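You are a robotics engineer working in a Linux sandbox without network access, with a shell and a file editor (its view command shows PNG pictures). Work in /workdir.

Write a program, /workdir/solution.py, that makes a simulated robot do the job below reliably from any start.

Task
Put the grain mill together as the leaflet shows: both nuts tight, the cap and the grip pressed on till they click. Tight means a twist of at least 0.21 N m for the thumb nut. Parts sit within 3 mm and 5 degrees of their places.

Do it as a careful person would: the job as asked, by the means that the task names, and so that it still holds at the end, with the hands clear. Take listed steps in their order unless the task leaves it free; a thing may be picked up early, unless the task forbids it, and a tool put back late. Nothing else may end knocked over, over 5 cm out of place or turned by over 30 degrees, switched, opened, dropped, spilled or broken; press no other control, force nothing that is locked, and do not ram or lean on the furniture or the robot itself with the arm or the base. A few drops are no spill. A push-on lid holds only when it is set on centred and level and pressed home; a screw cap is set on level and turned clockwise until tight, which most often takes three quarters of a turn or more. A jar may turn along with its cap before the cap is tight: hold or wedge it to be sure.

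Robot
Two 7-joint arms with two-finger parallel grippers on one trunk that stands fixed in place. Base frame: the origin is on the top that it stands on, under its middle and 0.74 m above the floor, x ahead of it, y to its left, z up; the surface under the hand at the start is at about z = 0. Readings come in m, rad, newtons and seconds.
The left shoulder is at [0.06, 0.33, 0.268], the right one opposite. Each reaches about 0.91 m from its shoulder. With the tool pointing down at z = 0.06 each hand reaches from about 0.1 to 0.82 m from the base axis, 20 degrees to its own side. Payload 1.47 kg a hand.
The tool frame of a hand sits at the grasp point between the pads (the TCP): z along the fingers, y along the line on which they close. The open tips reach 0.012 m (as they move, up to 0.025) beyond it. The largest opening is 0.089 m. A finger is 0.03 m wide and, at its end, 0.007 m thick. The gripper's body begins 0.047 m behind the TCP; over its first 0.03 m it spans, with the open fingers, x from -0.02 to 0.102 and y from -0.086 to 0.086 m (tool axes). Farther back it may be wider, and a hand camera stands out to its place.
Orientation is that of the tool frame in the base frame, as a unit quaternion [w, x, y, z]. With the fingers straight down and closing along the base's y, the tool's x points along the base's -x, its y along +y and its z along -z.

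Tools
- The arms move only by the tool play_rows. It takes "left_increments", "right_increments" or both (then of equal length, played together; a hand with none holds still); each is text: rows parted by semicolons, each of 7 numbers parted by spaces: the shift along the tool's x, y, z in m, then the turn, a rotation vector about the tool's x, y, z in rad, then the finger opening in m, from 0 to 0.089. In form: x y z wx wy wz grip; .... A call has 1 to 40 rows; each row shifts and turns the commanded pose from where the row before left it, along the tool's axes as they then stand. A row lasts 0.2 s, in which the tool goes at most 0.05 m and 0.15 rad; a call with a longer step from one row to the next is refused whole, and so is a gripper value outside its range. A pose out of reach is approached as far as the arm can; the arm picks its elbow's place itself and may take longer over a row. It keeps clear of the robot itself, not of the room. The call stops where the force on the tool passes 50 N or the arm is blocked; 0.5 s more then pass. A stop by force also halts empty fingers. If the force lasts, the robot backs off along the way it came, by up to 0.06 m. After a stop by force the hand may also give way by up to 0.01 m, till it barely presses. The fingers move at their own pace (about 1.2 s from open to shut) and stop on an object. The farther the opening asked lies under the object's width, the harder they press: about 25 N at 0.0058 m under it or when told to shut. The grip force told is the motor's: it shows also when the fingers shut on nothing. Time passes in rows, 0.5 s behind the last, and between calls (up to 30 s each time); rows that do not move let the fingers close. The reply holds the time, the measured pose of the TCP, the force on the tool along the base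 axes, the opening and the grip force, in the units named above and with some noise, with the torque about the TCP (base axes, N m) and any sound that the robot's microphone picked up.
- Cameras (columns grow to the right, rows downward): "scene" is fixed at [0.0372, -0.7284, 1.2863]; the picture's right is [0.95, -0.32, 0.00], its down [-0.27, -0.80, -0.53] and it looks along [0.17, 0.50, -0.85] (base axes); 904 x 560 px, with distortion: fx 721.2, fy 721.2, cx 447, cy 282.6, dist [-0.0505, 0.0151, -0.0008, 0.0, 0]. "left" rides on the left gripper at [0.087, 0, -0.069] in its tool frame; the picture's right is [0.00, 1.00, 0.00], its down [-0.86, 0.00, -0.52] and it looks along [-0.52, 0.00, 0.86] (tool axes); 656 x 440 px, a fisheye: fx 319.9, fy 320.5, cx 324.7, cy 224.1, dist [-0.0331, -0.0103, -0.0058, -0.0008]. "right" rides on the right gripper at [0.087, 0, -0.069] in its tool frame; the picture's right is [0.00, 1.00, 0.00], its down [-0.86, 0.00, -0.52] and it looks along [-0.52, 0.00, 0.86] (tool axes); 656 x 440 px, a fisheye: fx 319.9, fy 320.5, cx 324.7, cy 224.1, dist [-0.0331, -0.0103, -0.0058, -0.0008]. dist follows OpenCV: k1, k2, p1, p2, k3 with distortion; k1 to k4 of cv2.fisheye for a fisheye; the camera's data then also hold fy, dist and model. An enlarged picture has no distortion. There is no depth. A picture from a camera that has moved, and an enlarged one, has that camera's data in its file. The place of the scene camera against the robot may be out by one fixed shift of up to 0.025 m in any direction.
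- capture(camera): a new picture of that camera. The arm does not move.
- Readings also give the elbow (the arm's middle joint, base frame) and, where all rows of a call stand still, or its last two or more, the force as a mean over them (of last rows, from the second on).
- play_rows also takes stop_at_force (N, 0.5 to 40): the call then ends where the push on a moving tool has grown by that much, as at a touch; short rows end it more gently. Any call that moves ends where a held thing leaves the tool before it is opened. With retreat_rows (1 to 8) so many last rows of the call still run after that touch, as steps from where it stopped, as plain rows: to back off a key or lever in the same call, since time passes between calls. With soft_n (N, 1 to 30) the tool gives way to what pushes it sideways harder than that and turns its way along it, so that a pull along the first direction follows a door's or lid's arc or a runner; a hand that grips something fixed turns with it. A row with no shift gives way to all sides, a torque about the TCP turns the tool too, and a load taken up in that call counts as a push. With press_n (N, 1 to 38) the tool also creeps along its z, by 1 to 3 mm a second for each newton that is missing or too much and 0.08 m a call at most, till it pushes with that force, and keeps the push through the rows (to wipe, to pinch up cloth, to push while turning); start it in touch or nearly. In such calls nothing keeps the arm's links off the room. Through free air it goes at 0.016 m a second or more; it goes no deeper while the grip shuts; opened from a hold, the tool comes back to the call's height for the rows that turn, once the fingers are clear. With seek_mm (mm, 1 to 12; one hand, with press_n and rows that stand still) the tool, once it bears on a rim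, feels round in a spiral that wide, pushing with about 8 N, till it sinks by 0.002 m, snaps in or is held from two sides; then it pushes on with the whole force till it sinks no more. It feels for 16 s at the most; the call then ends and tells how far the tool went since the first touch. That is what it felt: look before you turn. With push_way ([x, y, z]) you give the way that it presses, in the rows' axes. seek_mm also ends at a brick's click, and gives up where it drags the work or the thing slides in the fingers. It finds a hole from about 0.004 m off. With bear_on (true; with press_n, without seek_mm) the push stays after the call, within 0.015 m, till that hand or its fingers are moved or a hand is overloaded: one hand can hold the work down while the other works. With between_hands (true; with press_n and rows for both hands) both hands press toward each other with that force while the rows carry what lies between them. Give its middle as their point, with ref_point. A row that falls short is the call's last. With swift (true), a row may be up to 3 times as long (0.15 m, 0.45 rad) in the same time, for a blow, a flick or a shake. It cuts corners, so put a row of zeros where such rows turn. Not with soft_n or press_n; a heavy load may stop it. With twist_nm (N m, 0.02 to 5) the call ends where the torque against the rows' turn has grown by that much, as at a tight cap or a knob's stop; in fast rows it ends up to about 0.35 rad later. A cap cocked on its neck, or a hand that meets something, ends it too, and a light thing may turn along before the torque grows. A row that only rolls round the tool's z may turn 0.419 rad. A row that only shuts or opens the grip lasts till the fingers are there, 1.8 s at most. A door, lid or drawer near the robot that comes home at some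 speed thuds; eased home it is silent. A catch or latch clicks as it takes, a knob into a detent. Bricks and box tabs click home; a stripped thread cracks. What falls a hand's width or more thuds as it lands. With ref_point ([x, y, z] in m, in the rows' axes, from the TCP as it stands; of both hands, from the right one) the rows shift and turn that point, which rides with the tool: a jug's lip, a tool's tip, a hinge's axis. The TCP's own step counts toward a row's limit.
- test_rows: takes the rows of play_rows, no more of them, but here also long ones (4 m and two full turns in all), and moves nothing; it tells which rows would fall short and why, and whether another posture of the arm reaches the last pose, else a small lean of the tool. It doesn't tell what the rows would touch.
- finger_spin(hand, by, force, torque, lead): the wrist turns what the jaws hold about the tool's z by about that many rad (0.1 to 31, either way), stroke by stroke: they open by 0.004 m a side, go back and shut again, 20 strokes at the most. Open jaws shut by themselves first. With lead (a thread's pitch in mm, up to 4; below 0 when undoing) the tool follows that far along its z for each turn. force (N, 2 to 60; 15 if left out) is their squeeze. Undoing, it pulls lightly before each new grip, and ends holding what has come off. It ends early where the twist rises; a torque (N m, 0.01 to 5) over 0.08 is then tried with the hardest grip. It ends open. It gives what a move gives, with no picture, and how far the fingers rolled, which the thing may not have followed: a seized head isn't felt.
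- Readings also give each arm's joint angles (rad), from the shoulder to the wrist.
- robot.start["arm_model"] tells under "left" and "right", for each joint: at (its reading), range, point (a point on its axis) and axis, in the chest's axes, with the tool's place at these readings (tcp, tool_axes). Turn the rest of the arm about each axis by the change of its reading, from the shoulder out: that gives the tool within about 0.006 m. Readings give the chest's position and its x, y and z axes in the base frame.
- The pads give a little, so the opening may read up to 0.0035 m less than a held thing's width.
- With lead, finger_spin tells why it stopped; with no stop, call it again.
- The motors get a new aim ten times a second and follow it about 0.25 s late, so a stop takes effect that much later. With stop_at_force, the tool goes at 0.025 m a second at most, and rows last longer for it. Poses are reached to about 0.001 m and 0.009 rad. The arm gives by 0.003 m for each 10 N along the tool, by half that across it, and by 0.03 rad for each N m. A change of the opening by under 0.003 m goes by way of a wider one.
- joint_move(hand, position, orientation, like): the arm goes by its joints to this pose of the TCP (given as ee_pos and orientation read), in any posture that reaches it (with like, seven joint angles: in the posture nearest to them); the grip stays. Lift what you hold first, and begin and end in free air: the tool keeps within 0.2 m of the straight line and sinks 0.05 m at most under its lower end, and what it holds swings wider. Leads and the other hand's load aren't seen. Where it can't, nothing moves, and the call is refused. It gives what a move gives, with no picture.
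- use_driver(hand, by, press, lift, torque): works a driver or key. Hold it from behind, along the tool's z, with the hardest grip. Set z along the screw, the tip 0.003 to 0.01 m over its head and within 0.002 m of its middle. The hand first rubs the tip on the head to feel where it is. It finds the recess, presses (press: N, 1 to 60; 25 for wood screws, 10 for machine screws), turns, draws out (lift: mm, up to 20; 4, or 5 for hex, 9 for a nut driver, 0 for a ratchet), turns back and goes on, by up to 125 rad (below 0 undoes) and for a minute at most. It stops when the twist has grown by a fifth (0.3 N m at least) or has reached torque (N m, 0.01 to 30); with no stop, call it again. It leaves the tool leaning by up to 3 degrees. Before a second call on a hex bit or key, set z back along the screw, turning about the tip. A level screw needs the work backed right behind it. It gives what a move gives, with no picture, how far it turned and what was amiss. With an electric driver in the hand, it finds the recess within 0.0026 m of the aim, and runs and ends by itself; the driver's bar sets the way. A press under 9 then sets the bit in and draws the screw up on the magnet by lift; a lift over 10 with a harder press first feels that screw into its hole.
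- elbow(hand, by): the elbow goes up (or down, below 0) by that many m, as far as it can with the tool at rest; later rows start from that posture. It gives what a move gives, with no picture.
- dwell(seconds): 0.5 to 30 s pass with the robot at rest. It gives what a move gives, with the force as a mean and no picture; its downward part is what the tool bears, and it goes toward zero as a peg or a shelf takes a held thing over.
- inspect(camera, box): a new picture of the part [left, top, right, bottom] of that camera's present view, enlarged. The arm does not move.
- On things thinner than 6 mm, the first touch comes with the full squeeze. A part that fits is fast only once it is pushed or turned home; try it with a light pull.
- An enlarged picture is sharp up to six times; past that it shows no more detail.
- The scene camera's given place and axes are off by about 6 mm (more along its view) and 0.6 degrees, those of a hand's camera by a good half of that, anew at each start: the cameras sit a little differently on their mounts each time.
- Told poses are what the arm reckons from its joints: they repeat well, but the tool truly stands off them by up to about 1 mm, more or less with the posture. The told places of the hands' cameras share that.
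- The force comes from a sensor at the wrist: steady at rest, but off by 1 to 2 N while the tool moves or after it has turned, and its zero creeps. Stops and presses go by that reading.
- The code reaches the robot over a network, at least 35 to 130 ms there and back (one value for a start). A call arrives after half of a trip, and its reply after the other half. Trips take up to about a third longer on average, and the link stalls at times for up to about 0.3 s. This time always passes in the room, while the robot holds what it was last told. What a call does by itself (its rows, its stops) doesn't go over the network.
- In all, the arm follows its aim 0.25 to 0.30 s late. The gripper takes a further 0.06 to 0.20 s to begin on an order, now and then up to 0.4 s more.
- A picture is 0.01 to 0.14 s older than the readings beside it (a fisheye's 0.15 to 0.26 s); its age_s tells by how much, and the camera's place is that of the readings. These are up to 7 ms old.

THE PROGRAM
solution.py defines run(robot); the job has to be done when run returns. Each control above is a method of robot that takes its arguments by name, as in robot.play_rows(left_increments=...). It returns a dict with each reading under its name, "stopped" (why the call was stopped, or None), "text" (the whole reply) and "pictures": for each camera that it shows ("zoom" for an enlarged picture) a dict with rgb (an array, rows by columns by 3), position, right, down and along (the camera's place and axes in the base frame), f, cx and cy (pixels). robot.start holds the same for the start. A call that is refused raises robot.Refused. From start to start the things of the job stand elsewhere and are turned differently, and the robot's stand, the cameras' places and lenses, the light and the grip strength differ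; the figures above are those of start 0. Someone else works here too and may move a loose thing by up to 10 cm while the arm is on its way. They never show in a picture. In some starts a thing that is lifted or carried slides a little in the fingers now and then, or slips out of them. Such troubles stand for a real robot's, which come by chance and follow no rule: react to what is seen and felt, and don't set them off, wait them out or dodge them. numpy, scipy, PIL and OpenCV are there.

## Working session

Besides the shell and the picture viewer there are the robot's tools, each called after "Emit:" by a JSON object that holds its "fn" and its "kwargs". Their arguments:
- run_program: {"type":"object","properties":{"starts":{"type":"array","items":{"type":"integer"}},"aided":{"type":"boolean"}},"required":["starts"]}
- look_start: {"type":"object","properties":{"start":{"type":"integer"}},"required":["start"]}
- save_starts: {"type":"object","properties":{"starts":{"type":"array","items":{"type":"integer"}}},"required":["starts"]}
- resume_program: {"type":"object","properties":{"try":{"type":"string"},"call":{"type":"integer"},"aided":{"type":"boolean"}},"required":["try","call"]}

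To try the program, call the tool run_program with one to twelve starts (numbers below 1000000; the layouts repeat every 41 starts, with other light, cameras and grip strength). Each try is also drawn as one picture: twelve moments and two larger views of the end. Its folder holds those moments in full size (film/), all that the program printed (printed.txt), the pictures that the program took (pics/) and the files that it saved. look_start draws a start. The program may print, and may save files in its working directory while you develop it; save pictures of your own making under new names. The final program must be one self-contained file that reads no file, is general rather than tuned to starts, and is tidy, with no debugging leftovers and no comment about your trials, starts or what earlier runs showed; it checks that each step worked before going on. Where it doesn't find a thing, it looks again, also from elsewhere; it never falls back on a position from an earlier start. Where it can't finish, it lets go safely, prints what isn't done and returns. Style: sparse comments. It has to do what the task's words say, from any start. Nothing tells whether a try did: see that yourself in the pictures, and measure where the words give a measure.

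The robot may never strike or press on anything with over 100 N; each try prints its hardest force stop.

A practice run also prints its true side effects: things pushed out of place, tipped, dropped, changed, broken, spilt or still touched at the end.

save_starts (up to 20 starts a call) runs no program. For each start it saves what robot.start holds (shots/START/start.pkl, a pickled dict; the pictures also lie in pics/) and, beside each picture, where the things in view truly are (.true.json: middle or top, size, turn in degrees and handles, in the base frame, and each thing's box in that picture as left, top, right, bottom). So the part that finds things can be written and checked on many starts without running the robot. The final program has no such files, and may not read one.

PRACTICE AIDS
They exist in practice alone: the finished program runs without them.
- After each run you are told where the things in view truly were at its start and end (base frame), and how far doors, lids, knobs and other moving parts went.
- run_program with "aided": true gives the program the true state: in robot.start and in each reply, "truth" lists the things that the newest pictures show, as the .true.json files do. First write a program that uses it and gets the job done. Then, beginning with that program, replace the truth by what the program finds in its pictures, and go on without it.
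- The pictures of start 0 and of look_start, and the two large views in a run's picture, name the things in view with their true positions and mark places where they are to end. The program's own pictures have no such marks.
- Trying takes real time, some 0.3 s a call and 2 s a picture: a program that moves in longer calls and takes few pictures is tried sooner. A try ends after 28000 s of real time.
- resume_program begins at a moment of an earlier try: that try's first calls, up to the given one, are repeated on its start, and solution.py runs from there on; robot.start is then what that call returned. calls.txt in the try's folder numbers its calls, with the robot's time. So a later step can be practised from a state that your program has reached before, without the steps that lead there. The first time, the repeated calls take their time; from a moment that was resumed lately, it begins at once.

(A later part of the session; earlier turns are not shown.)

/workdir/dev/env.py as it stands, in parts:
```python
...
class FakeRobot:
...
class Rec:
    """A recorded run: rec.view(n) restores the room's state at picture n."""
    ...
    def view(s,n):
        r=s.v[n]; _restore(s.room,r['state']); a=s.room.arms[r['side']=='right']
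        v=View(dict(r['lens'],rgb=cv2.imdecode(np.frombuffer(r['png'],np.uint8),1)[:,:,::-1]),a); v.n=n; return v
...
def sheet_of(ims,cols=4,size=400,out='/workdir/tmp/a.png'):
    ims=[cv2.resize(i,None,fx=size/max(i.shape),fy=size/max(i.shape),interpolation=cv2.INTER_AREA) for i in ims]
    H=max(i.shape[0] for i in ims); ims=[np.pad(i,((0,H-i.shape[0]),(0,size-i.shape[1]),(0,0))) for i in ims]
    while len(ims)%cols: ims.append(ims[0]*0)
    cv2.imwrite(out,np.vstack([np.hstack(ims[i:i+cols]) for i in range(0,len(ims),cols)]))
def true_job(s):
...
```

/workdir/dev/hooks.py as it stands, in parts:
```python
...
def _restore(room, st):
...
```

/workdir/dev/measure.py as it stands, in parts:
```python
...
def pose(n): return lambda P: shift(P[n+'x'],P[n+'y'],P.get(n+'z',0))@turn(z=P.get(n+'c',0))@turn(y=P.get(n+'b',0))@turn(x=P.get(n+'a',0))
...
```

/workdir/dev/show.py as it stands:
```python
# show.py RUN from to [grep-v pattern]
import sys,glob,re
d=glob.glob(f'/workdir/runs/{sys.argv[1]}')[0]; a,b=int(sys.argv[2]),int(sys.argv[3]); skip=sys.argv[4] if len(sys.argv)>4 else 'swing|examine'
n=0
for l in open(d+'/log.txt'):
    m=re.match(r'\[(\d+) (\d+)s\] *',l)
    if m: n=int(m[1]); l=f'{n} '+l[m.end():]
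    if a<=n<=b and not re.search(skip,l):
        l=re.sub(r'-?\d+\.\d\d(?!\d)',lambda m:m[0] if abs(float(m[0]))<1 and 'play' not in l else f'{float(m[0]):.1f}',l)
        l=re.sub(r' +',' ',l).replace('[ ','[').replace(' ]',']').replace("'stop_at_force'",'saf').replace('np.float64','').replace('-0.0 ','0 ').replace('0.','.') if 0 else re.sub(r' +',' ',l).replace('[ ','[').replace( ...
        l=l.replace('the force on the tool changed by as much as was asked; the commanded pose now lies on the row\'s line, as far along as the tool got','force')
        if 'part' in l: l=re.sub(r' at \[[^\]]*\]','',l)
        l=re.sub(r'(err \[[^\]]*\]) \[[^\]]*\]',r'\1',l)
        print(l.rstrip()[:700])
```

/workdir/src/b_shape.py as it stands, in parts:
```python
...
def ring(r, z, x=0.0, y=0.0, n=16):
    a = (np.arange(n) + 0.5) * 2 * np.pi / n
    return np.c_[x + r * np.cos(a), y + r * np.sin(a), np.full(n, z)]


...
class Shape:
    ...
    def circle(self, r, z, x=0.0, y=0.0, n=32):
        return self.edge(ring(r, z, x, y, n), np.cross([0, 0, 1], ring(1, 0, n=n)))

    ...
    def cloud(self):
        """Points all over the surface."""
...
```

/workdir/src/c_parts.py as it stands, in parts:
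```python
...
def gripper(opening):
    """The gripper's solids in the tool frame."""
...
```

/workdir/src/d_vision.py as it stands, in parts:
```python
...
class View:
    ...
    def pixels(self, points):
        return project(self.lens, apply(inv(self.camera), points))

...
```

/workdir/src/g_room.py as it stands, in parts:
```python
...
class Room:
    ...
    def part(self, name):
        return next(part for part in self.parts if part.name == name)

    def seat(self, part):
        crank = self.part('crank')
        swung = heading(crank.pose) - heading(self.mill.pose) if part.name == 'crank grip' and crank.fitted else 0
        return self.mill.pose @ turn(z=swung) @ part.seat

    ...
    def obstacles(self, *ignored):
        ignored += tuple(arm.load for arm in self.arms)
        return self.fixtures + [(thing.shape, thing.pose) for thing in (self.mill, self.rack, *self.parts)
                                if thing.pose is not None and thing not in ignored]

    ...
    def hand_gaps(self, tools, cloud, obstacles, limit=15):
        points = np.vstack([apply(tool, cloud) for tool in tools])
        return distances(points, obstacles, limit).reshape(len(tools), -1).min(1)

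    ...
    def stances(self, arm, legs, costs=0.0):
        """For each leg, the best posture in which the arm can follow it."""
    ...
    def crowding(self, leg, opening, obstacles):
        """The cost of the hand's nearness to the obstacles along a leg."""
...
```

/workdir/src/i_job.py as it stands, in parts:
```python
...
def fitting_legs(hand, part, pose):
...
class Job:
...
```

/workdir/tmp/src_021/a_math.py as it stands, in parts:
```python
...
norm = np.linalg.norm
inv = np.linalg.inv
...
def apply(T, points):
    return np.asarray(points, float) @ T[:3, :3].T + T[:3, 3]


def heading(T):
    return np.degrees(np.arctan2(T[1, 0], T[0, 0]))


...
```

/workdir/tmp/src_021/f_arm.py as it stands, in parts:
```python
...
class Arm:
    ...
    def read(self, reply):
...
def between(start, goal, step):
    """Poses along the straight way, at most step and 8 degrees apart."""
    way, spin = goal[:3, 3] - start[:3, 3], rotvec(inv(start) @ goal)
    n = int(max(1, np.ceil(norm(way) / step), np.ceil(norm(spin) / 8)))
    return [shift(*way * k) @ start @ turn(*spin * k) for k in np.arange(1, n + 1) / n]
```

```bash
cd /workdir; python dev/show.py 022_start44 0 40 'joint_move|inspect' | grep -iE 'mill|corner|rack' | cut -c1-220; cat dev/env.py; cat tmp/t8.py; ls runs/022_start44 | head; ls runs/022_start44/pics | head
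```

```text
import glob, pickle, sys, os, json
for _f in sorted(glob.glob('/workdir/src/*.py')): exec(compile(open(_f).read(),_f,'exec'))
np.set_printoptions(precision=2,suppress=True,linewidth=200)
sys.path.insert(0,'/workdir/tmp'); from tr import truth
class FakeRobot:
    def __init__(s,n): s.start=pickle.load(open(f'/workdir/shots/{n}/start.pkl','rb'))
exec(open('/workdir/dev/hooks.py').read())
class Rec:
    """A recorded run: rec.view(n) restores the room's state at picture n."""
    def __init__(s,d):
        s.d=d=glob.glob(f'/workdir/runs/{d}')[0]; s.v={}
        f=open(d+'/views.pkl','rb')
        while True:
            try: r=pickle.load(f); s.v[r['n']]=r
            except Exception: break
        rb=FakeRobot(0); rb.start=pickle.load(open(d+'/start.pkl','rb')); s.room=Room(rb); s.eyes=Eyes(s.room)
    def view(s,n):
        r=s.v[n]; _restore(s.room,r['state']); a=s.room.arms[r['side']=='right']
        v=View(dict(r['lens'],rgb=cv2.imdecode(np.frombuffer(r['png'],np.uint8),1)[:,:,::-1]),a); v.n=n; return v
def draw(v,*items,label=''):
    im=v.lens['rgb'][:,:,::-1].copy()
    for (shape,pose,*b),c in zip(items,itertools.cycle([(0,255,0),(255,0,255),(255,255,0)])):
        for p in v.pixels(apply(pose,v.edges(shape,pose,*b)[0])): cv2.circle(im,tuple((p*16).astype(int).tolist()),20,c,-1,cv2.LINE_AA,4)
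    cv2.putText(im,f'{v.n} {label}',(4,22),0,0.8,(0,255,255),2); return im
def sheet_of(ims,cols=4,size=400,out='/workdir/tmp/a.png'):
    ims=[cv2.resize(i,None,fx=size/max(i.shape),fy=size/max(i.shape),interpolation=cv2.INTER_AREA) for i in ims]
    H=max(i.shape[0] for i in ims); ims=[np.pad(i,((0,H-i.shape[0]),(0,size-i.shape[1]),(0,0))) for i in ims]
    while len(ims)%cols: ims.append(ims[0]*0)
    cv2.imwrite(out,np.vstack([np.hstack(ims[i:i+cols]) for i in range(0,len(ims),cols)]))
def true_job(s):
    rb=FakeRobot(s); job=Job(rb); room=job.room; job.eyes.find_mill(); T=truth(s); room.mill.pose=shift(2,1)@room.mill.pose
    for a in room.arms: a.base=room.mill.pose
    br=[t for t in T if t['name']=='bridge bar'][0]
    job.eyes.settle(room.rack,shift(br['centre'][0]*1000,br['centre'][1]*1000)@turn(z=br['yaw'])@shift(0,-60))
    for t in T:
        p=[p for p in room.parts if p.name==t['name'] and p.pose is None]
        if p:
            p=p[0]; P=turn(z=t['yaw'])@turn(y=t['tilt']); c=np.multiply(t['centre'],1000)-apply(P,p.shape.middle); p.pose=shift(*c[:2],-apply(P,p.shape.hull)[:,2].min())@P
    return job
def top(room,label='',extra=()):
    im=np.full((600,800,3),235,np.uint8); px=lambda P:np.c_[400-P[:,1]*0.62,520-P[:,0]*0.62].round().astype(np.int32)
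    items=[(s,p,'',(150,150,150)) for s,p in room.fixtures]+[(t.shape,t.pose,t.name.split()[-1] if 'stone' not in t.name[-5:] else t.name.split()[0],(200,120,40)) for t in (room.mill,room.rack,*room.parts) if t.pose is not None]+[(s,p,'',(0,0,255)) for s,p in extra]
    for s,p,n,c in items:
        for f in s.facets: cv2.polylines(im,[px(apply(p,f))],True,c,1)
    for s,p,n,c in items: cv2.putText(im,n,tuple(px(p[None,:3,3])[0].tolist()),0,0.6,(0,0,0),2)
    cv2.putText(im,label,(5,30),0,1,(0,0,200),2); return im
exec(open('/workdir/dev/env.py').read())
N=[0]
def sw(self,pose,q): self.pose=self.aim=pose; self.q=q; N[0]+=1; return True
Arm.swing=sw; Arm.reaches=lambda *a: True
def pick(j,part,g,st):
    a=j.room.go(st); a.load,a.hold,a.width,a.grasp=part,inv(g.pose),g.width,g; j.note=f"[{st.arm.side[0]} w{g.width:.0f} t{180-lean(g.pose):.0f} {st.cost:.0f}]"
def down(j,st,g=None):
    g=st.arm.grasp
    a=j.room.go(st); a.load.pose=st.leg[-1]@inv(g.pose); a.load=None; a.width=OPEN
Job.pick=pick; Job.set_down=down
for s in map(int,sys.argv[1:]):
    job=true_job(s); room=job.room; o=[]; t=time.time(); N[0]=0
    for part in room.loose():
        if part is not room.parts[0] and distances(apply(part.pose,part.shape.cloud),[job.drawer_way()],5).min()<0:
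            try: job.move_aside(part); o.append('clear '+part.name+job.note)
            except Trouble as e: o.append(f'clear {part.name} FAIL {e}')
    for part in room.parts[:int(os.environ.get('N',16))]:
        if part.pose is not None:
          try:
            r=job.plan(part,part.pose)
            if not r:
                job.make_room(part); o.append(part.name.split()[-1]+job.note); r=job.plan(part,part.pose)
            if r[1].cost>7 or r[2].cost>12: o.append(f'{part.name} dear {r[1].cost:.0f} {r[2].cost:.0f}')
            pick(job,part,*r[:2]); down(job,r[2],r[0])
            if part is room.parts[0]: o.append(f'tab {cheapest(job.push_stances(part)).cost:.0f} {r[0].width}')
          except Trouble as e:
            o.append(f'{part.name} {part.pose[:2,3]} FAIL {e}')
            for a in room.arms: a.load=None
        part.pose=room.mill.pose@part.seat; part.fitted=True
    print(s,'|'.join(o),round(time.time()-t),N,flush=True)
calls.txt
film
film.png
log.txt
pics
printed.txt
solution.py
start.pkl
state_108.pkl
state_131.pkl
000_left.json
000_left.png
000_right.json
000_right.png
000_scene.json
000_scene.png
004_zoom.json
004_zoom.png
006_zoom.json
006_zoom.png
```

View /workdir/runs/022_start44/film.png

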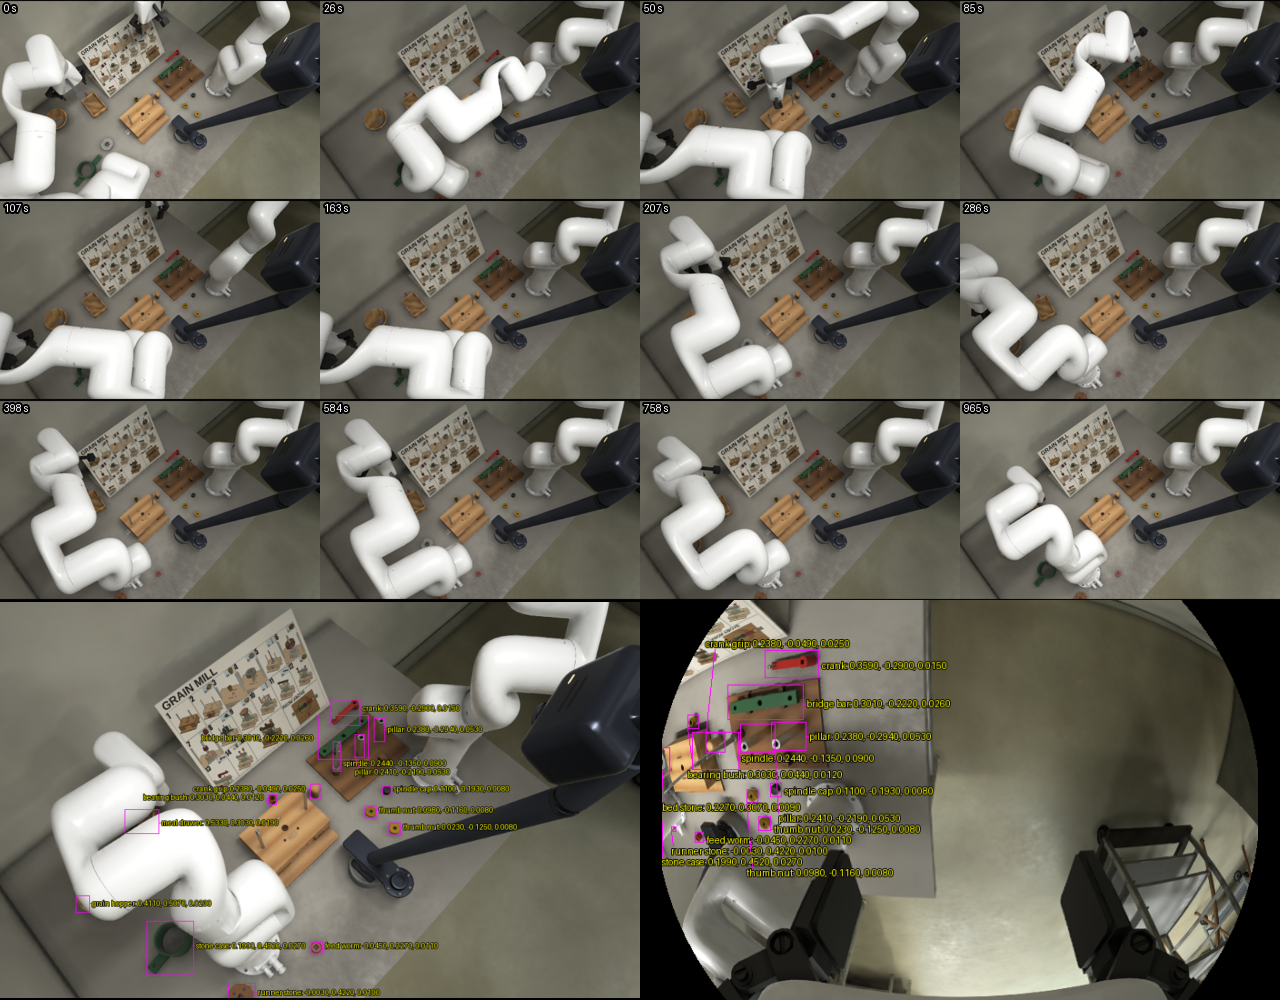

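```bash
cd /workdir; cat dev/hooks.py | sed -n 1,200p | cut -c1-220 | grep -n -A12 '_restore\b' | head -60; ls runs/022_start44/; grep -n 'def make_drawer' -A28 src/c_parts.py; grep -n 'def leaning' -B22 -A8 src/c_parts.py; grep -n 'def gripper' -B2 -A22 src/*.py
```

```text
78:def _restore(room, st):
79-    for t, (p, f) in zip((room.mill, room.rack, *room.parts), st['things']):
80-        t.pose, t.fitted = p, f
81-    for t, (l, s) in zip(room.parts, st.get('more', ())):
82-        t.last, t.strayed = l, s
83-    room.corner, room.active = st['corner'], room.arms[st.get('active', 0)]
84-    room.fixtures = room.fixtures[:3] + [(Shape().box(*zip(lo, hi)), p) for lo, hi, p in st['fixtures']]
85-    for a, d in zip(room.arms, st['arms']):
86-        a.__dict__.update(d)
87-        a.grasp = Grasp(**d["grasp"]) if isinstance(d.get("grasp"), dict) else None
88-        a.load = None if d['load'] is None else room.parts[d['load']]
89-
90-
calls.txt
film
film.png
log.txt
pics
printed.txt
solution.py
start.pkl
state_108.pkl
state_131.pkl
state_148.pkl
state_155.pkl
state_173.pkl
state_179.pkl
state_196.pkl
state_203.pkl
state_221.pkl
state_228.pkl
state_246.pkl
state_252.pkl
state_270.pkl
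state_276.pkl
state_293.pkl
state_299.pkl
state_316.pkl
state_81.pkl
state_89.pkl
views.pkl
235:def make_drawer():
236-    s = Shape().frame(both(40), both(57.7), 36.3, 12).frame(both(35.7), both(53.1), 36.3, 10)
237-    s.frame(both(40), both(57.6), 0).box(both(40), both(57.6), (0, 36.3))
238-    s.frame(both(3.9), (-83.6, -57.7), 33.6, 4).box(both(3.9), (-83.6, -57), (13, 33.6))
239-    grasps = []
240-    for width, x, cost in ((80.5, 0, 0), (4.5, -37.8, 2), (4.5, 37.8, 2)):
241-        grasps += leaning(width, 12, (0, -25, 25), both(90), cost, x=x, y=-15, inset=14)
242-        grasps += leaning(width, 16, (-45, 42), both(90), cost, x=x, y=-15, inset=6)
243-    return Part('meal drawer', s, 36.3, 'wood', sheet(both(34), both(52), 34), 360, grasps, (),
244-                shift(0, -2.7, 8), mark=('red', sheet(both(1.5), (-80, -63), 32, 3)))
245-
246-
247-def make_bush():
248-    s = Shape().circle(10.55, 24).circle(6.27, 24, n=24).circle(5.3, 23, n=24).circle(7.9, 0, n=24)
249-    s.drum(10.95, 12, 23).drum(7.92, 0, 12).circle(5.3, 0, n=24).circle(10.95, 12, n=24)
250-    return Part('bearing bush', s, 24, 'brass', np.vstack([ring(9, 22), ring(9, 14)]), 0,
251-                [Grasp(clasp(22, 13.5), 22)], side_holds(22, 8, 23), shift(z=50), (12,),
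252-                (UPRIGHT, *fallen(s, SIDE, OVER, (0, 76))))
253-
254-
255-def make_bed():
256-    rim = ring(28.95, 18, n=48)
257-    curved = rim[abs(rim[:, 1]) < 25]
258-    s = Shape()
259-    for z in (0, 18):
260-        s.circle(11.6, z).edge(curved - (0, 0, z), np.cross([0, 0, 1], curved))
261-        for y in both(26):
262-            s.line((-13, y, z), (13, y, z))
263-    for a, y in itertools.product(range(0, 360, 30), both(0.67)):
172-                point = waist + back * np.sign(angle) * np.cross(axle, up)
173-                toward = -apply(turn(*axle * angle), up)
174-                grasps += self.girth_grasps(point, axle, toward, [(up, 1.5)], 14 + back / 5, rest)
175-        return grasps
176-
177-
178-def upright(pose):
179-    return lean(pose) < 40
180-
181-
182-def fallen(shape, *tips):
183-    return [turn(*tip) @ shift(*-shape.middle) for tip in tips]
184-
185-
186-def both(value):
187-    return -value, value
188-
189-
190-def sheet(xs, ys, z, n=6):
191-    return corners(np.linspace(*xs, n), np.linspace(*ys, n), (z,))
192-
193-
194:def leaning(width, tip, tilts, yaws=(0,), cost=0.0, **where):
195-    return [Grasp(clasp(width, tip, yaw, tilt, **where), width, cost + abs(tilt) / 10)
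196-            for yaw in yaws for tilt in tilts]
197-
198-
199-def side_holds(width, tip, top, yaws=(0,)):
200-    """Grasps for a part that lies close to something; its sides are upright from tip to top."""
201-    holds = leaning(width, tip, [0], yaws)
202-    for tilt, (share, cost) in itertools.product((-20, 20, -40, 40, -58), ((0.3, 0), (0.65, 2))):
src/c_parts.py-16-
src/c_parts.py-17-@functools.lru_cache(None)
src/c_parts.py:18:def gripper(opening):
src/c_parts.py-19-    """The gripper's solids in the tool frame."""
src/c_parts.py-20-    pad, tip = opening / 2, tip_reach(opening)
src/c_parts.py-21-    knuckle = np.interp(opening, [0, 30, 89], [56, 67, 87])
src/c_parts.py-22-    back = np.interp(opening, [0, 30, 89], [-36, -43, -67])
src/c_parts.py-23-    cube = shift(92, 0, -83.5) @ turn(y=-31)
src/c_parts.py-24-    blocks = [np.vstack([corners((-20, 30), (-50, 50), (-47,)), corners((-38, 38), (-44, 44), (-150,))]),
src/c_parts.py-25-              corners((-58, -25), (-18, 18), (-122, -82)),
src/c_parts.py-26-              apply(cube, corners((-13, 13), (-13, 13), (-13, 13))),
src/c_parts.py-27-              apply(cube, corners((-70, -13), (-6, 6), (-9, 3)))]
src/c_parts.py-28-    for mirror in np.array([(1, 1, 1), (1, -1, 1)]):
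src/c_parts.py-29-        blocks += [corners((-15.5, 15.5), (pad, pad + 7), (tip - 38, tip)) * mirror,
src/c_parts.py-30-                   corners((-9, 9), (pad + 7, pad + 14), (tip - 40, tip - 10)) * mirror,
src/c_parts.py-31-                   np.vstack([corners((-14, 14), (pad + 2, pad + 20), (tip - 39,)),
src/c_parts.py-32-                              corners((-11, 11), (knuckle - 52, knuckle), (back + 4,))]) * mirror,
src/c_parts.py-33-                   corners((-8, 8), (45, knuckle), (back - 20, back + 4)) * mirror]
src/c_parts.py-34-    shape = Shape()
src/c_parts.py-35-    for block in blocks:
src/c_parts.py-36-        shape.solid(block)
src/c_parts.py-37-    return shape
src/c_parts.py-38-
src/c_parts.py-39-
src/c_parts.py-40-def clasp(width, tip, yaw=0.0, tilt=0.0, x=0.0, y=0.0, inset=9.0):
```

```bash
cd /workdir; cat > tmp/u1.py <<'E'
exec(open('/workdir/dev/env.py').read())
def load(run,n):
    rb=FakeRobot(0); rb.start=pickle.load(open(f'/workdir/runs/{run}/start.pkl','rb')); job=Job(rb)
    _restore(job.room,pickle.load(open(f'/workdir/runs/{run}/state_{n}.pkl','rb'))); return job
E
cat > tmp/u2.py <<'E'
exec(open('/workdir/tmp/u1.py').read())
job=load('022_start44',81); room=job.room; part=room.parts[0]
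print(room.mill.pose[:3,3],heading(room.mill.pose),[a.chain.shoulder for a in room.arms])
obst=room.obstacles(part)
for g in part.grasps:
  for k,leg in enumerate(fitting_legs(room.seat(part)@g.pose,part,room.seat(part))):
    tools=[t for u,l in zip(leg,leg[1:]) for t in between(u,l,6)]
    gaps=[room.hand_gaps(tools,gripper(g.opening).cloud,[o],50).min() for o in obst[:3]+room.keep_out+[(room.mill.shape,room.mill.pose)]]
    cl=apply(inv(g.pose),part.shape.cloud[::2])
    sc=room.hand_gaps(tools,cl,room.obstacles(part,room.mill),30)
    if min(gaps)>-4: print(g.width,np.round(g.pose[:3,2],2),np.round(g.pose[:3,0],2),g.pose[0,3].round(),k,np.round(gaps),room.crowding(leg,g.opening,obst),sc.min().round(1),[round(room.stances(a,[leg])[0].cost,1) for a in room.arms])
j=true_job(3); print(j.room.mill.pose[:3,3])
E
python tmp/u2.py
```

```text
[208.15  85.42   0.14] -89.87041379799005 [array([ 59.9, 330.1, 267.9]), array([  59.9, -329.9,  267.9])]
4.5 [ 0.  0. -1.] [-0.  1.  0.] -38.0 0 [31. 50. 50. 20. 50. 50.  7.] 1.2800000000000136 0.9 [np.float64(inf), np.float64(inf)]
4.5 [ 0.  0. -1.] [-0.  1.  0.] -38.0 1 [32. 50. 50. 21.  6. 50.  7.] 1.837052194746144 6.5 [np.float64(inf), np.float64(inf)]
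4.5 [-0.    0.42 -0.91] [-0.    0.91  0.42] -38.0 0 [17. 50. 50. 20. 50. 50.  9.] 0.546559757096609 0.9 [np.float64(13.8), np.float64(inf)]
4.5 [-0.    0.42 -0.91] [-0.    0.91  0.42] -38.0 1 [21. 50. 50. 20.  6. 50.  9.] 1.8003768659612172 6.5 [np.float64(inf), np.float64(inf)]
4.5 [ 0.  0. -1.] [-0. -1.  0.] -38.0 0 [31. 50. 50. 20. 50. 50.  7.] 1.2800000000000136 0.9 [np.float64(inf), np.float64(inf)]
4.5 [ 0.  0. -1.] [-0. -1.  0.] -38.0 1 [32. 50. 50. 21.  6. 50.  7.] 1.837052194746144 6.5 [np.float64(inf), np.float64(inf)]
4.5 [ 0.    0.42 -0.91] [-0.   -0.91 -0.42] -38.0 0 [17. 50. 50. 20. 50. 50.  9.] 0.546559757096609 0.9 [np.float64(13.6), np.float64(inf)]
4.5 [ 0.    0.42 -0.91] [-0.   -0.91 -0.42] -38.0 1 [21. 50. 50. 20.  6. 50.  9.] 1.8003768659612172 6.5 [np.float64(inf), np.float64(inf)]
4.5 [-0.    0.71 -0.71] [-0.    0.71  0.71] -38.0 0 [12. 50. 50. 20. 50. 50.  7.] 1.4974049972896577 0.9 [np.float64(8.9), np.float64(inf)]
4.5 [-0.    0.71 -0.71] [-0.    0.71  0.71] -38.0 1 [18. 50. 50. 20.  8. 50.  7.] 1.4974049972896577 6.5 [np.float64(inf), np.float64(inf)]
4.5 [ 0.    0.67 -0.74] [-0.   -0.74 -0.67] -38.0 0 [12. 50. 50. 20. 50. 50.  6.] 2.186396299614896 0.9 [np.float64(9.3), np.float64(inf)]
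4.5 [ 0.    0.67 -0.74] [-0.   -0.74 -0.67] -38.0 1 [18. 50. 50. 20.  6. 50.  6.] 2.186396299614896 6.5 [np.float64(inf), np.float64(inf)]
[206.5   87.44   0.  ]
```

```bash
cd /workdir; cat > tmp/u3.py <<'E'
exec(open('/workdir/tmp/u1.py').read())
for s in range(20):
    j=true_job(s); print(s,j.room.mill.pose[:2,3].round(), j.room.corner.round(), [a.chain.shoulder.round() for a in j.room.arms],flush=True)
E
python tmp/u3.py; ls shots; ls runs/021_start3/pics | head -80 | tr '\n' ' '
```

```text
0 [358.  35.] [779. 629.] [array([ 60., 330., 268.]), array([  60., -330.,  268.])]
1 [260.  36.] [673. 634.] [array([ 60., 330., 268.]), array([  60., -330.,  268.])]
2 [ 361. -116.] [778. 478.] [array([ 60., 330., 268.]), array([  60., -330.,  268.])]
3 [206.  87.] [623. 673.] [array([ 60., 330., 268.]), array([  60., -330.,  268.])]
4 [358.  34.] [787. 636.] [array([ 60., 330., 268.]), array([  60., -330.,  268.])]
5 [353. -66.] [782. 524.] [array([ 60., 330., 268.]), array([  60., -330.,  268.])]
6 [260. -64.] [677. 526.] [array([ 60., 330., 268.]), array([  60., -330.,  268.])]
7 [315.  90.] [732. 676.] [array([ 60., 330., 268.]), array([  60., -330.,  268.])]
8 [357.  34.] [782. 628.] [array([ 60., 330., 268.]), array([  60., -330.,  268.])]
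9 [311. -17.] [732. 581.] [array([ 60., 330., 268.]), array([  60., -330.,  268.])]
10 [ 312. -113.] [737. 489.] [array([ 60., 330., 268.]), array([  60., -330.,  268.])]
11 [ 310. -111.] [735. 483.] [array([ 60., 330., 268.]), array([  60., -330.,  268.])]
12 [260. -69.] [677. 525.] [array([ 60., 330., 268.]), array([  60., -330.,  268.])]
13 [308. -65.] [737. 537.] [array([ 60., 330., 268.]), array([  60., -330.,  268.])]
14 [360.  -7.] [777. 583.] [array([ 60., 330., 268.]), array([  60., -330.,  268.])]
15 [308.  84.] [725. 678.] [array([ 60., 330., 268.]), array([  60., -330.,  268.])]
16 [360.  31.] [785. 621.] [array([ 60., 330., 268.]), array([  60., -330.,  268.])]
17 [359.  32.] [776. 634.] [array([ 60., 330., 268.]), array([  60., -330.,  268.])]
18 [358. 138.] [775. 728.] [array([ 60., 330., 268.]), array([  60., -330.,  268.])]
19 [ 308. -112.] [741. 494.] [array([ 60., 330., 268.]), array([  60., -330.,  268.])]
0
1
10
11
12
13
14
15
16
17
18
19
2
3
4
5
6
7
8
9
000_left.json 000_left.png 000_right.json 000_right.png 000_scene.json 000_scene.png 004_zoom.json 004_zoom.png 006_zoom.json 006_zoom.png 008_zoom.json 008_zoom.png 011_zoom.json 011_zoom.png 014_zoom.json 014_zoom.png 016_zoom.json 016_zoom.png 018_zoom.json 018_zoom.png 025_zoom.json 025_zoom.png 028_zoom.json 028_zoom.png 030_zoom.json 030_zoom.png 032_zoom.json 032_zoom.png 035_zoom.json 035_zoom.png 037_zoom.json 037_zoom.png 040_zoom.json 040_zoom.png 047_left.json 047_left.png 048_zoom.json 048_zoom.png 049_zoom.json 049_zoom.png 050_zoom.json 050_zoom.png 051_zoom.json 051_zoom.png 053_zoom.json 053_zoom.png 054_zoom.json 054_zoom.png 055_zoom.json 055_zoom.png 056_zoom.json 056_zoom.png 057_zoom.json 057_zoom.png 059_zoom.json 059_zoom.png 060_zoom.json 060_zoom.png 061_zoom.json 061_zoom.png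 062_zoom.json 062_zoom.png 063_zoom.json 063_zoom.png 064_zoom.json 064_zoom.png 067_left.json 067_left.png 068_zoom.json 068_zoom.png 069_zoom.json 069_zoom.png 070_zoom.json 070_zoom.png 071_zoom.json 071_zoom.png 072_zoom.json 072_zoom.png 073_zoom.json 073_zoom.png 
```

```bash
cd /workdir; python dev/show.py 021_start3 60 135 'joint_move|inspect|examine|judge' | cut -c1-200 | grep -A40 '===== meal' | head -60
```

```text
(no output)
```

```bash
cd /workdir; cat > tmp/u4.py <<'E'
exec(open('/workdir/dev/env.py').read())
ims=[]
for run in ('022_start44','021_start3','022_start47'):
    r=Rec(run); c=[]
    for n in r.v:
        d=r.v[n]
        v=r.view(n)
        p=v.pixels(np.array([[0,0,20.],[50,0,0],[0,50,0],[0,-50,0]]))
        h,w=v.lens['rgb'].shape[:2]
        loc=apply(inv(v.pose),np.array([0,0,20.])) if hasattr(v,'pose') else None
        if (p>10).all() and (p<(w-10,h-10)).all() and loc[2]>0: c.append((norm(p[2]-p[3]),n))
    c.sort(reverse=True); print(run,c[:6])
    for _,n in c[:2]:
        v=r.view(n); im=v.lens['rgb'][:,:,::-1].copy()
        P=np.vstack([ring(50,0,n=40),ring(50,12,n=40)]); px=v.pixels(P); cc=px.mean(0).astype(int); s=int(np.ptp(px,axis=0).max()*1.1)
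        x0,y0=max(0,cc[0]-s),max(0,cc[1]-s); im=im[y0:cc[1]+s,x0:cc[0]+s]; f=500/max(im.shape); im=cv2.resize(im,None,fx=f,fy=f,interpolation=cv2.INTER_CUBIC)
        im=(255*(im/255)**0.55).astype(np.uint8)
        for q in px: cv2.circle(im,tuple((((q+0.5-(x0,y0))*f)).astype(int).tolist()),1,(0,255,0),-1)
        ims.append(im)
sheet_of(ims,3,450)
E
python tmp/u4.py
```

```text
Traceback (most recent call last):
  File "/workdir/tmp/u4.py", line 11, in <module>
    if (p>10).all() and (p<(w-10,h-10)).all() and loc[2]>0: c.append((norm(p[2]-p[3]),n))
                                                  ~~~^^^
TypeError: 'NoneType' object is not subscriptable
```

View /workdir/tmp/a.png

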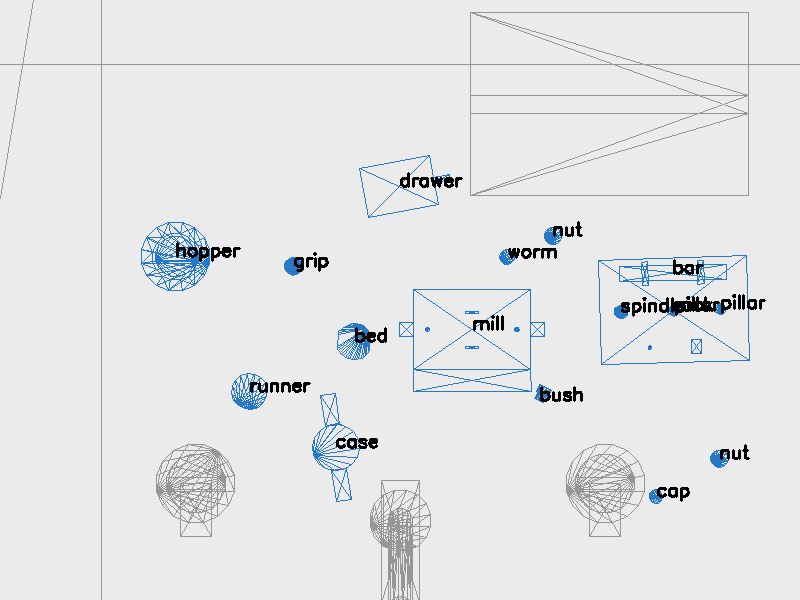

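```bash
cd /workdir; cat src/d_vision.py; sed -i 's/loc=apply(inv(v.pose),np.array(\[0,0,20.\])) if hasattr(v,.pose.) else None/loc=[0,0,1]/' tmp/u4.py; python tmp/u4.py
```

```text
# ---------------------------------------------------------------- vision

def ramp(values, low, high):
    return np.clip((values - low) / (high - low), 0, 1)


def colour_cast(rgb):
    """The camera's tint, taken from the grey table and walls."""
    log = np.log(rgb[:300:2, 80:-80:2].reshape(-1, 3) + 16.0)
    log -= log.mean(1, keepdims=True)
    cast = np.median(log, axis=0)
    for share in (70, 55, 40):
        away = norm(log - cast, axis=1)
        cast = np.median(log[away <= np.percentile(away, share)], axis=0)
    return cast


class View:
    """A hand camera's picture, with the pose of the hand that took it."""

    def __init__(self, picture, arm):
        self.arm, self.tool, self.fingers = arm, arm.pose.copy(), gripper(round(arm.width))
        self.lens = picture
        self.load = [(arm.load.shape, arm.pose @ arm.hold)] if arm.load else []
        self.size = np.array(picture['rgb'].shape[1::-1])
        self.log = cv2.GaussianBlur(np.log(picture['rgb'].astype(np.float32) + 16), (0, 0), 0.8)
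        self.grain = max(0.012, 1.5 * float(np.median(norm(self.log[2::4, ::4] - self.log[:-2:4, ::4], axis=2))))

    @property
    def camera(self):
        return self.tool @ self.arm.mount

    def pixels(self, points):
        return project(self.lens, apply(inv(self.camera), points))

    def edges(self, shape, pose, blockers=()):
        """The edge points and tangents of shape that this picture can show, in the shape's frame."""
        eye = self.camera[:3, 3]
        points, tangents, seen = shape.outline(apply(inv(pose), eye))
        world = apply(pose, points)
        uv = self.pixels(world)
        seen = seen & ((uv > 4) & (uv < self.size - 5)).all(1)
        load = [held for held in self.load if held[0] is not shape]
        for solid, place in ((shape, pose), (self.fingers, self.tool), *load, *blockers):
            back = inv(place)
            seen &= ~solid.hides(apply(back, eye), apply(back, world), 0.25 if solid is not self.fingers else -0.3)
        seen = np.flatnonzero(seen)
        if abs(pose[2, 2]) < 0.5:  # rims seen edge-on: points on the same spot count once
            seen = seen[np.unique((uv[seen] * norm(eye - pose[:3, 3]) / self.lens['f'] / 3).round(), True, axis=0)[1]]
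        return points[seen], tangents[seen]

    def steps(self, uv, normals, reach):
        """Offsets (px) and strengths of the changes of colour across each edge point."""
        along = np.arange(-reach - 2, reach + 3)
        grid = uv[:, None] + along[:, None] * normals[:, None]
        side = normals[:, None, ::-1] * (1, -1)
        profile = np.mean([sample(self.log, grid + k * side) for k in (-3, -1.5, 0, 1.5, 3)], axis=0)
        slope = norm(profile[:, 2:] - profile[:, :-2], axis=2) / 2
        a, b, c = slope[:, :-2], slope[:, 1:-1], slope[:, 2:]
        peak = (b >= a) & (b > c)
        offsets = along[2:-2] + peak * 0.5 * (a - c) / np.minimum(a - 2 * b + c, -1e-9)
        return offsets, peak * b * b / (b * b + self.grain ** 2)

    def tint(self, colour, log):
        """How much each pixel has the named colour, 0 to 1."""
        red, green, blue = np.moveaxis(log - self.arm.cast, -1, 0)
        a, b = red - green, green - blue
        if colour == 'wood':
            return ramp(a, 0.06, 0.12) * ramp(b, 0.06, 0.12) * ramp(b - 2.2 * a, 0.2, 0.05)
        if colour == 'brass':
            return ramp(b - 1.5 * a, 0.03, 0.15) * ramp(a, -0.12, -0.04) * ramp(b, 0.08, 0.2)
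        if colour == 'red':
            return ramp(a - 2 * abs(b), 0.1, 0.25)
        if colour == 'green':
            return ramp(-a, 0.08, 0.16)
        neutral = ramp(np.hypot(a, b), 0.25, 0.15)
        if colour == 'black':
            return neutral * ramp(np.median(self.log[::8, ::8, 1]) - green, 0.05, 0.4)
        return neutral if colour in ('grey', 'steel') else np.ones_like(a)

    def colour_match(self, colour, points):
        points = points[~self.fingers.hides(self.arm.mount[:3, 3], apply(inv(self.tool), points))]
        return float(self.tint(colour, sample(self.log, self.pixels(points)[None])).mean()) if len(points) else 0.5


def project(lens, points):
    across = np.maximum(norm(points[..., :2], axis=-1, keepdims=True), 1e-9)
    angle = np.arctan2(across, points[..., 2:])
    if lens.get('model') == 'fisheye':
        bent = angle * np.polyval([*lens['dist'][::-1], 1], np.minimum(angle, 1.1) ** 2)
    else:
        bent = np.tan(np.minimum(angle, 1.5))
    return points[..., :2] * (bent / across) * (lens['f'], lens.get('fy', lens['f'])) + (lens['cx'], lens['cy'])


def sample(image, uv):
    return cv2.remap(image, uv.astype(np.float32), None, cv2.INTER_LINEAR, borderMode=cv2.BORDER_REPLICATE)


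def search(view, part, poses, reach, cell, count=3):
    """Slides each of the poses over the table by up to reach; gives the best (score, pose) pairs."""
    eye, centre = view.camera[:3, 3], part.focus(poses[0])
    wide, radius = reach > 60, norm((apply(poses[0], part.shape.hull) - centre)[:, :2], axis=1).max()
    margin = int(1.3 * radius / cell) + 4 + (0 if wide else int(20 / cell))
    span = np.arange(-margin - int(reach / cell), margin + int(reach / cell) + 1) * cell
    plane = centre + np.stack(np.broadcast_arrays(span[None], span[:, None], 0), -1)
    coarse = cell * view.lens['f'] / norm(centre - eye)
    patch = sample(cv2.GaussianBlur(view.log, (0, 0), max(0.3, 0.35 * coarse)), view.pixels(plane))
    gy, gx = np.gradient(patch, axis=(0, 1))
    energy = (gx * gx + gy * gy).sum(2) + 0.06 ** 2
    hue = view.tint(part.hue(poses[0]), patch)
    if wide and part.hue(poses[0]) == 'steel':  # told from the table by the gleam along it
        hue *= ramp(cv2.morphologyEx(patch[..., 1], cv2.MORPH_TOPHAT, np.ones((int(20 / cell),) * 2)), 0.05, 0.3)
    field = np.dstack([(gx * gx - gy * gy).sum(2) / energy, 2 * (gx * gy).sum(2) / energy, hue]).astype(np.float32)

    def flatten(points):
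        flat = points if wide else eye + (points - eye) * (centre[2] - eye[2]) / (points[:, 2:] - eye[2])
        return (flat - centre)[:, :2] / cell + margin

    best, which = -9.0, 0
    for index, pose in enumerate(poses):
        if wide and not upright(pose):
            above = apply(inv(pose), centre + (0, 0, 1000))
            points, tangents, seen = part.shape.outline(above)
            seen &= ~part.shape.hides(above, points) & (abs(tangents @ pose[2, :3]) < 0.6)
            points, tangents, probes = points[seen], tangents[seen], part.probes
        elif wide:
            level = abs(part.shape.points[:, 2] - part.face) < 4.5
            points, tangents = part.shape.points[level], part.shape.tangents[level]
            probes = part.probes[abs(part.probes[:, 2] - part.face) < 15]
        else:
            (points, tangents), probes = view.edges(part.shape, pose), part.probes
        at = flatten(apply(pose, points))
        tx, ty = unit(flatten(apply(pose, points + 0.1 * tangents)) - at).T
        kernel = np.zeros((2 * margin + 1, 2 * margin + 1, 3), np.float32)
        for where, values in ((at, np.c_[ty * ty - tx * tx, -2 * tx * ty, 0 * tx]),
                              (flatten(apply(pose, probes)), np.tile((0, 0, 1), (len(probes), 1)))):
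            inside = (abs(where - margin) < margin).all(1)
            u, v = where[inside].round().astype(int).T
            np.add.at(kernel, (v, u), values[inside] * 0.5 / max(8, len(u)))
        score = cv2.matchTemplate(field, kernel, cv2.TM_CCORR)
        best, which = np.maximum(best, score), np.where(score > best, index, which)
    found = []
    for _ in range(count):
        v, u = np.unravel_index(best.argmax(), best.shape)
        found.append((float(best[v, u]), shift(span[u + margin], span[v + margin]) @ poses[which[v, u]]))
        cv2.circle(best, (int(u), int(v)), int((max(20, 0.4 * radius) if wide else 3) / cell) + 1, -9.0, -1)
    return found


def contrast(views, bright, dark, offsets):
    """The offset at which the bright points stand out most against the dark ones, with its score."""
    score = 0
    for view in views:
        a, b = (sample(view.log, view.pixels(offsets[:, None] + p)) - view.arm.cast for p in (bright, dark))
        score = score + np.tanh(4 * (a.min(2) - b.min(2))).mean(1) / len(views)
    return score.max(), offsets[score.argmax()]


def adjust(sights, model, spread, widths):
    """Least squares on edges. sights: (view, points, tangents); model(values) gives each sight's pose in
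    its camera; spread: how far each value is expected to stray from 0; widths: search widths in mm.
    Gives the values and, for each sight, the share of its edges that were met."""
    values, spread = np.zeros(len(spread)), np.asarray(spread, float)
    free = np.flatnonzero(spread)
    for width in widths:
        poses = model(values)
        nudged = [model(values + 0.01 * np.eye(len(values))[i]) for i in free]
        H, g, shares = np.diag(spread[free] ** -2.0), -values[free] / spread[free] ** 2, []
        for k, (view, points, tangents) in enumerate(sights):
            local = apply(poses[k], points)
            uv = project(view.lens, local)
            normals = unit(project(view.lens, apply(poses[k], points + 0.1 * tangents)) - uv)[:, ::-1] * (1, -1)
            scale = view.lens['f'] / np.median(local[:, 2])
            sigma = max(width * scale, 1.0)
            offsets, strengths = view.steps(uv, normals, int(2.5 * sigma) + 1)
            weights = strengths * np.exp(-0.5 * (offsets / sigma) ** 2)
            error, weight = offsets[np.arange(len(uv)), weights.argmax(1)], weights.max(1)
            J = np.array([((project(view.lens, apply(n[k], points)) - uv) * normals).sum(1) / 0.01 for n in nudged])
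            trust = weight / max(sigma, 0.3 * scale) ** 2
            H, g = H + (J * trust) @ J.T, g + (J * trust) @ error
            shares.append(float(weight.mean()))
        values[free] += np.linalg.solve(H, g)
    return values, shares


def narrowing(width):
    return np.r_[np.geomspace(width, 0.2, 8), 0.2, 0.2]


def fit(views, shape, pose, spread, width=1.5, pivot=None, blockers=(), play=0.0):
    """Moves pose till the shape's edges meet the pictures'. spread counts in the frame pivot;
    play is how far the views may disagree."""
    pivot = shift(*pose[:3, 3]) if pivot is None else pivot
    sights = [(view, *view.edges(shape, pose, blockers)) for view in views]
    sights = [sight for sight in sights if len(sight[1]) >= 10]
    if not sights:
        return 0.0, pose
    before, after = [inv(sight[0].camera) @ pivot for sight in sights], inv(pivot) @ pose

    def model(values):
        moved = twist(values[:6]) @ after
        return [shift(*aside) @ camera @ moved for camera, aside in zip(before, values[6:].reshape(-1, 2))]

    values, shares = adjust(sights, model, np.r_[spread, np.full(2 * len(sights), play)], narrowing(width))
    return float(np.mean(shares)), pivot @ twist(values[:6]) @ after


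def carve(views, part, pose):
    """Poses near pose, at any slope, in which the part stays within patches of its colour in all views."""
    middle, points = apply(pose, part.shape.middle), part.shape.cloud[::3] - part.shape.middle
    fields = []
    for view in views:
        outside = (view.tint(part.colour, view.log) < 0.5).astype(np.uint8)
        scale = norm(view.camera[:3, 3] - middle) / view.lens['f']
        fields.append(cv2.GaussianBlur(cv2.distanceTransform(outside, cv2.DIST_L2, 5), (0, 0), 2) * float(scale))

    def misses(values, start):
        world = middle + apply(twist(values) @ start, points)
        return np.ravel([sample(field, view.pixels(world)[None]) for field, view in zip(fields, views)])

    def slopes(values, start):
        return np.transpose([misses(values + step, start) - misses(values - step, start) for step in np.eye(6) / 2])

    results = []
    for yaw, tip in itertools.product(range(0, 360, 45), ((0, 0), (90, 0), (-90, 0), (180, 0), SIDE)):
        start = turn(z=yaw) @ turn(*tip)
        result = least_squares(misses, np.zeros(6), slopes, loss='soft_l1', x_scale=20, max_nfev=25, args=(start,))
        results.append((result.cost, shift(*middle) @ twist(result.x) @ start @ shift(*-part.shape.middle)))
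    return [pose for _, pose in sorted(results, key=lambda result: result[0])[:12]]


def best_of(results):
    return max(results, key=lambda result: result[0])


022_start44 [(np.float64(182.05164150384624), 140), (np.float64(167.37459164692308), 188), (np.float64(162.02997493720693), 100), (np.float64(151.3454080043105), 213), (np.float64(125.84657301457528), 261), (np.float64(118.41278444530796), 26)]
021_start3 [(np.float64(147.23515580470328), 101), (np.float64(120.78640305704131), 159), (np.float64(118.00169962552361), 26), (np.float64(117.77535906688927), 9), (np.float64(87.0276915097765), 498), (np.float64(84.78353316741068), 448)]
022_start47 [(np.float64(296.9918650954605), 211), (np.float64(268.3894694166541), 290), (np.float64(226.11388958466512), 256), (np.float64(220.77156964438217), 297), (np.float64(192.01687612257166), 300), (np.float64(186.17989210462085), 382)]
```

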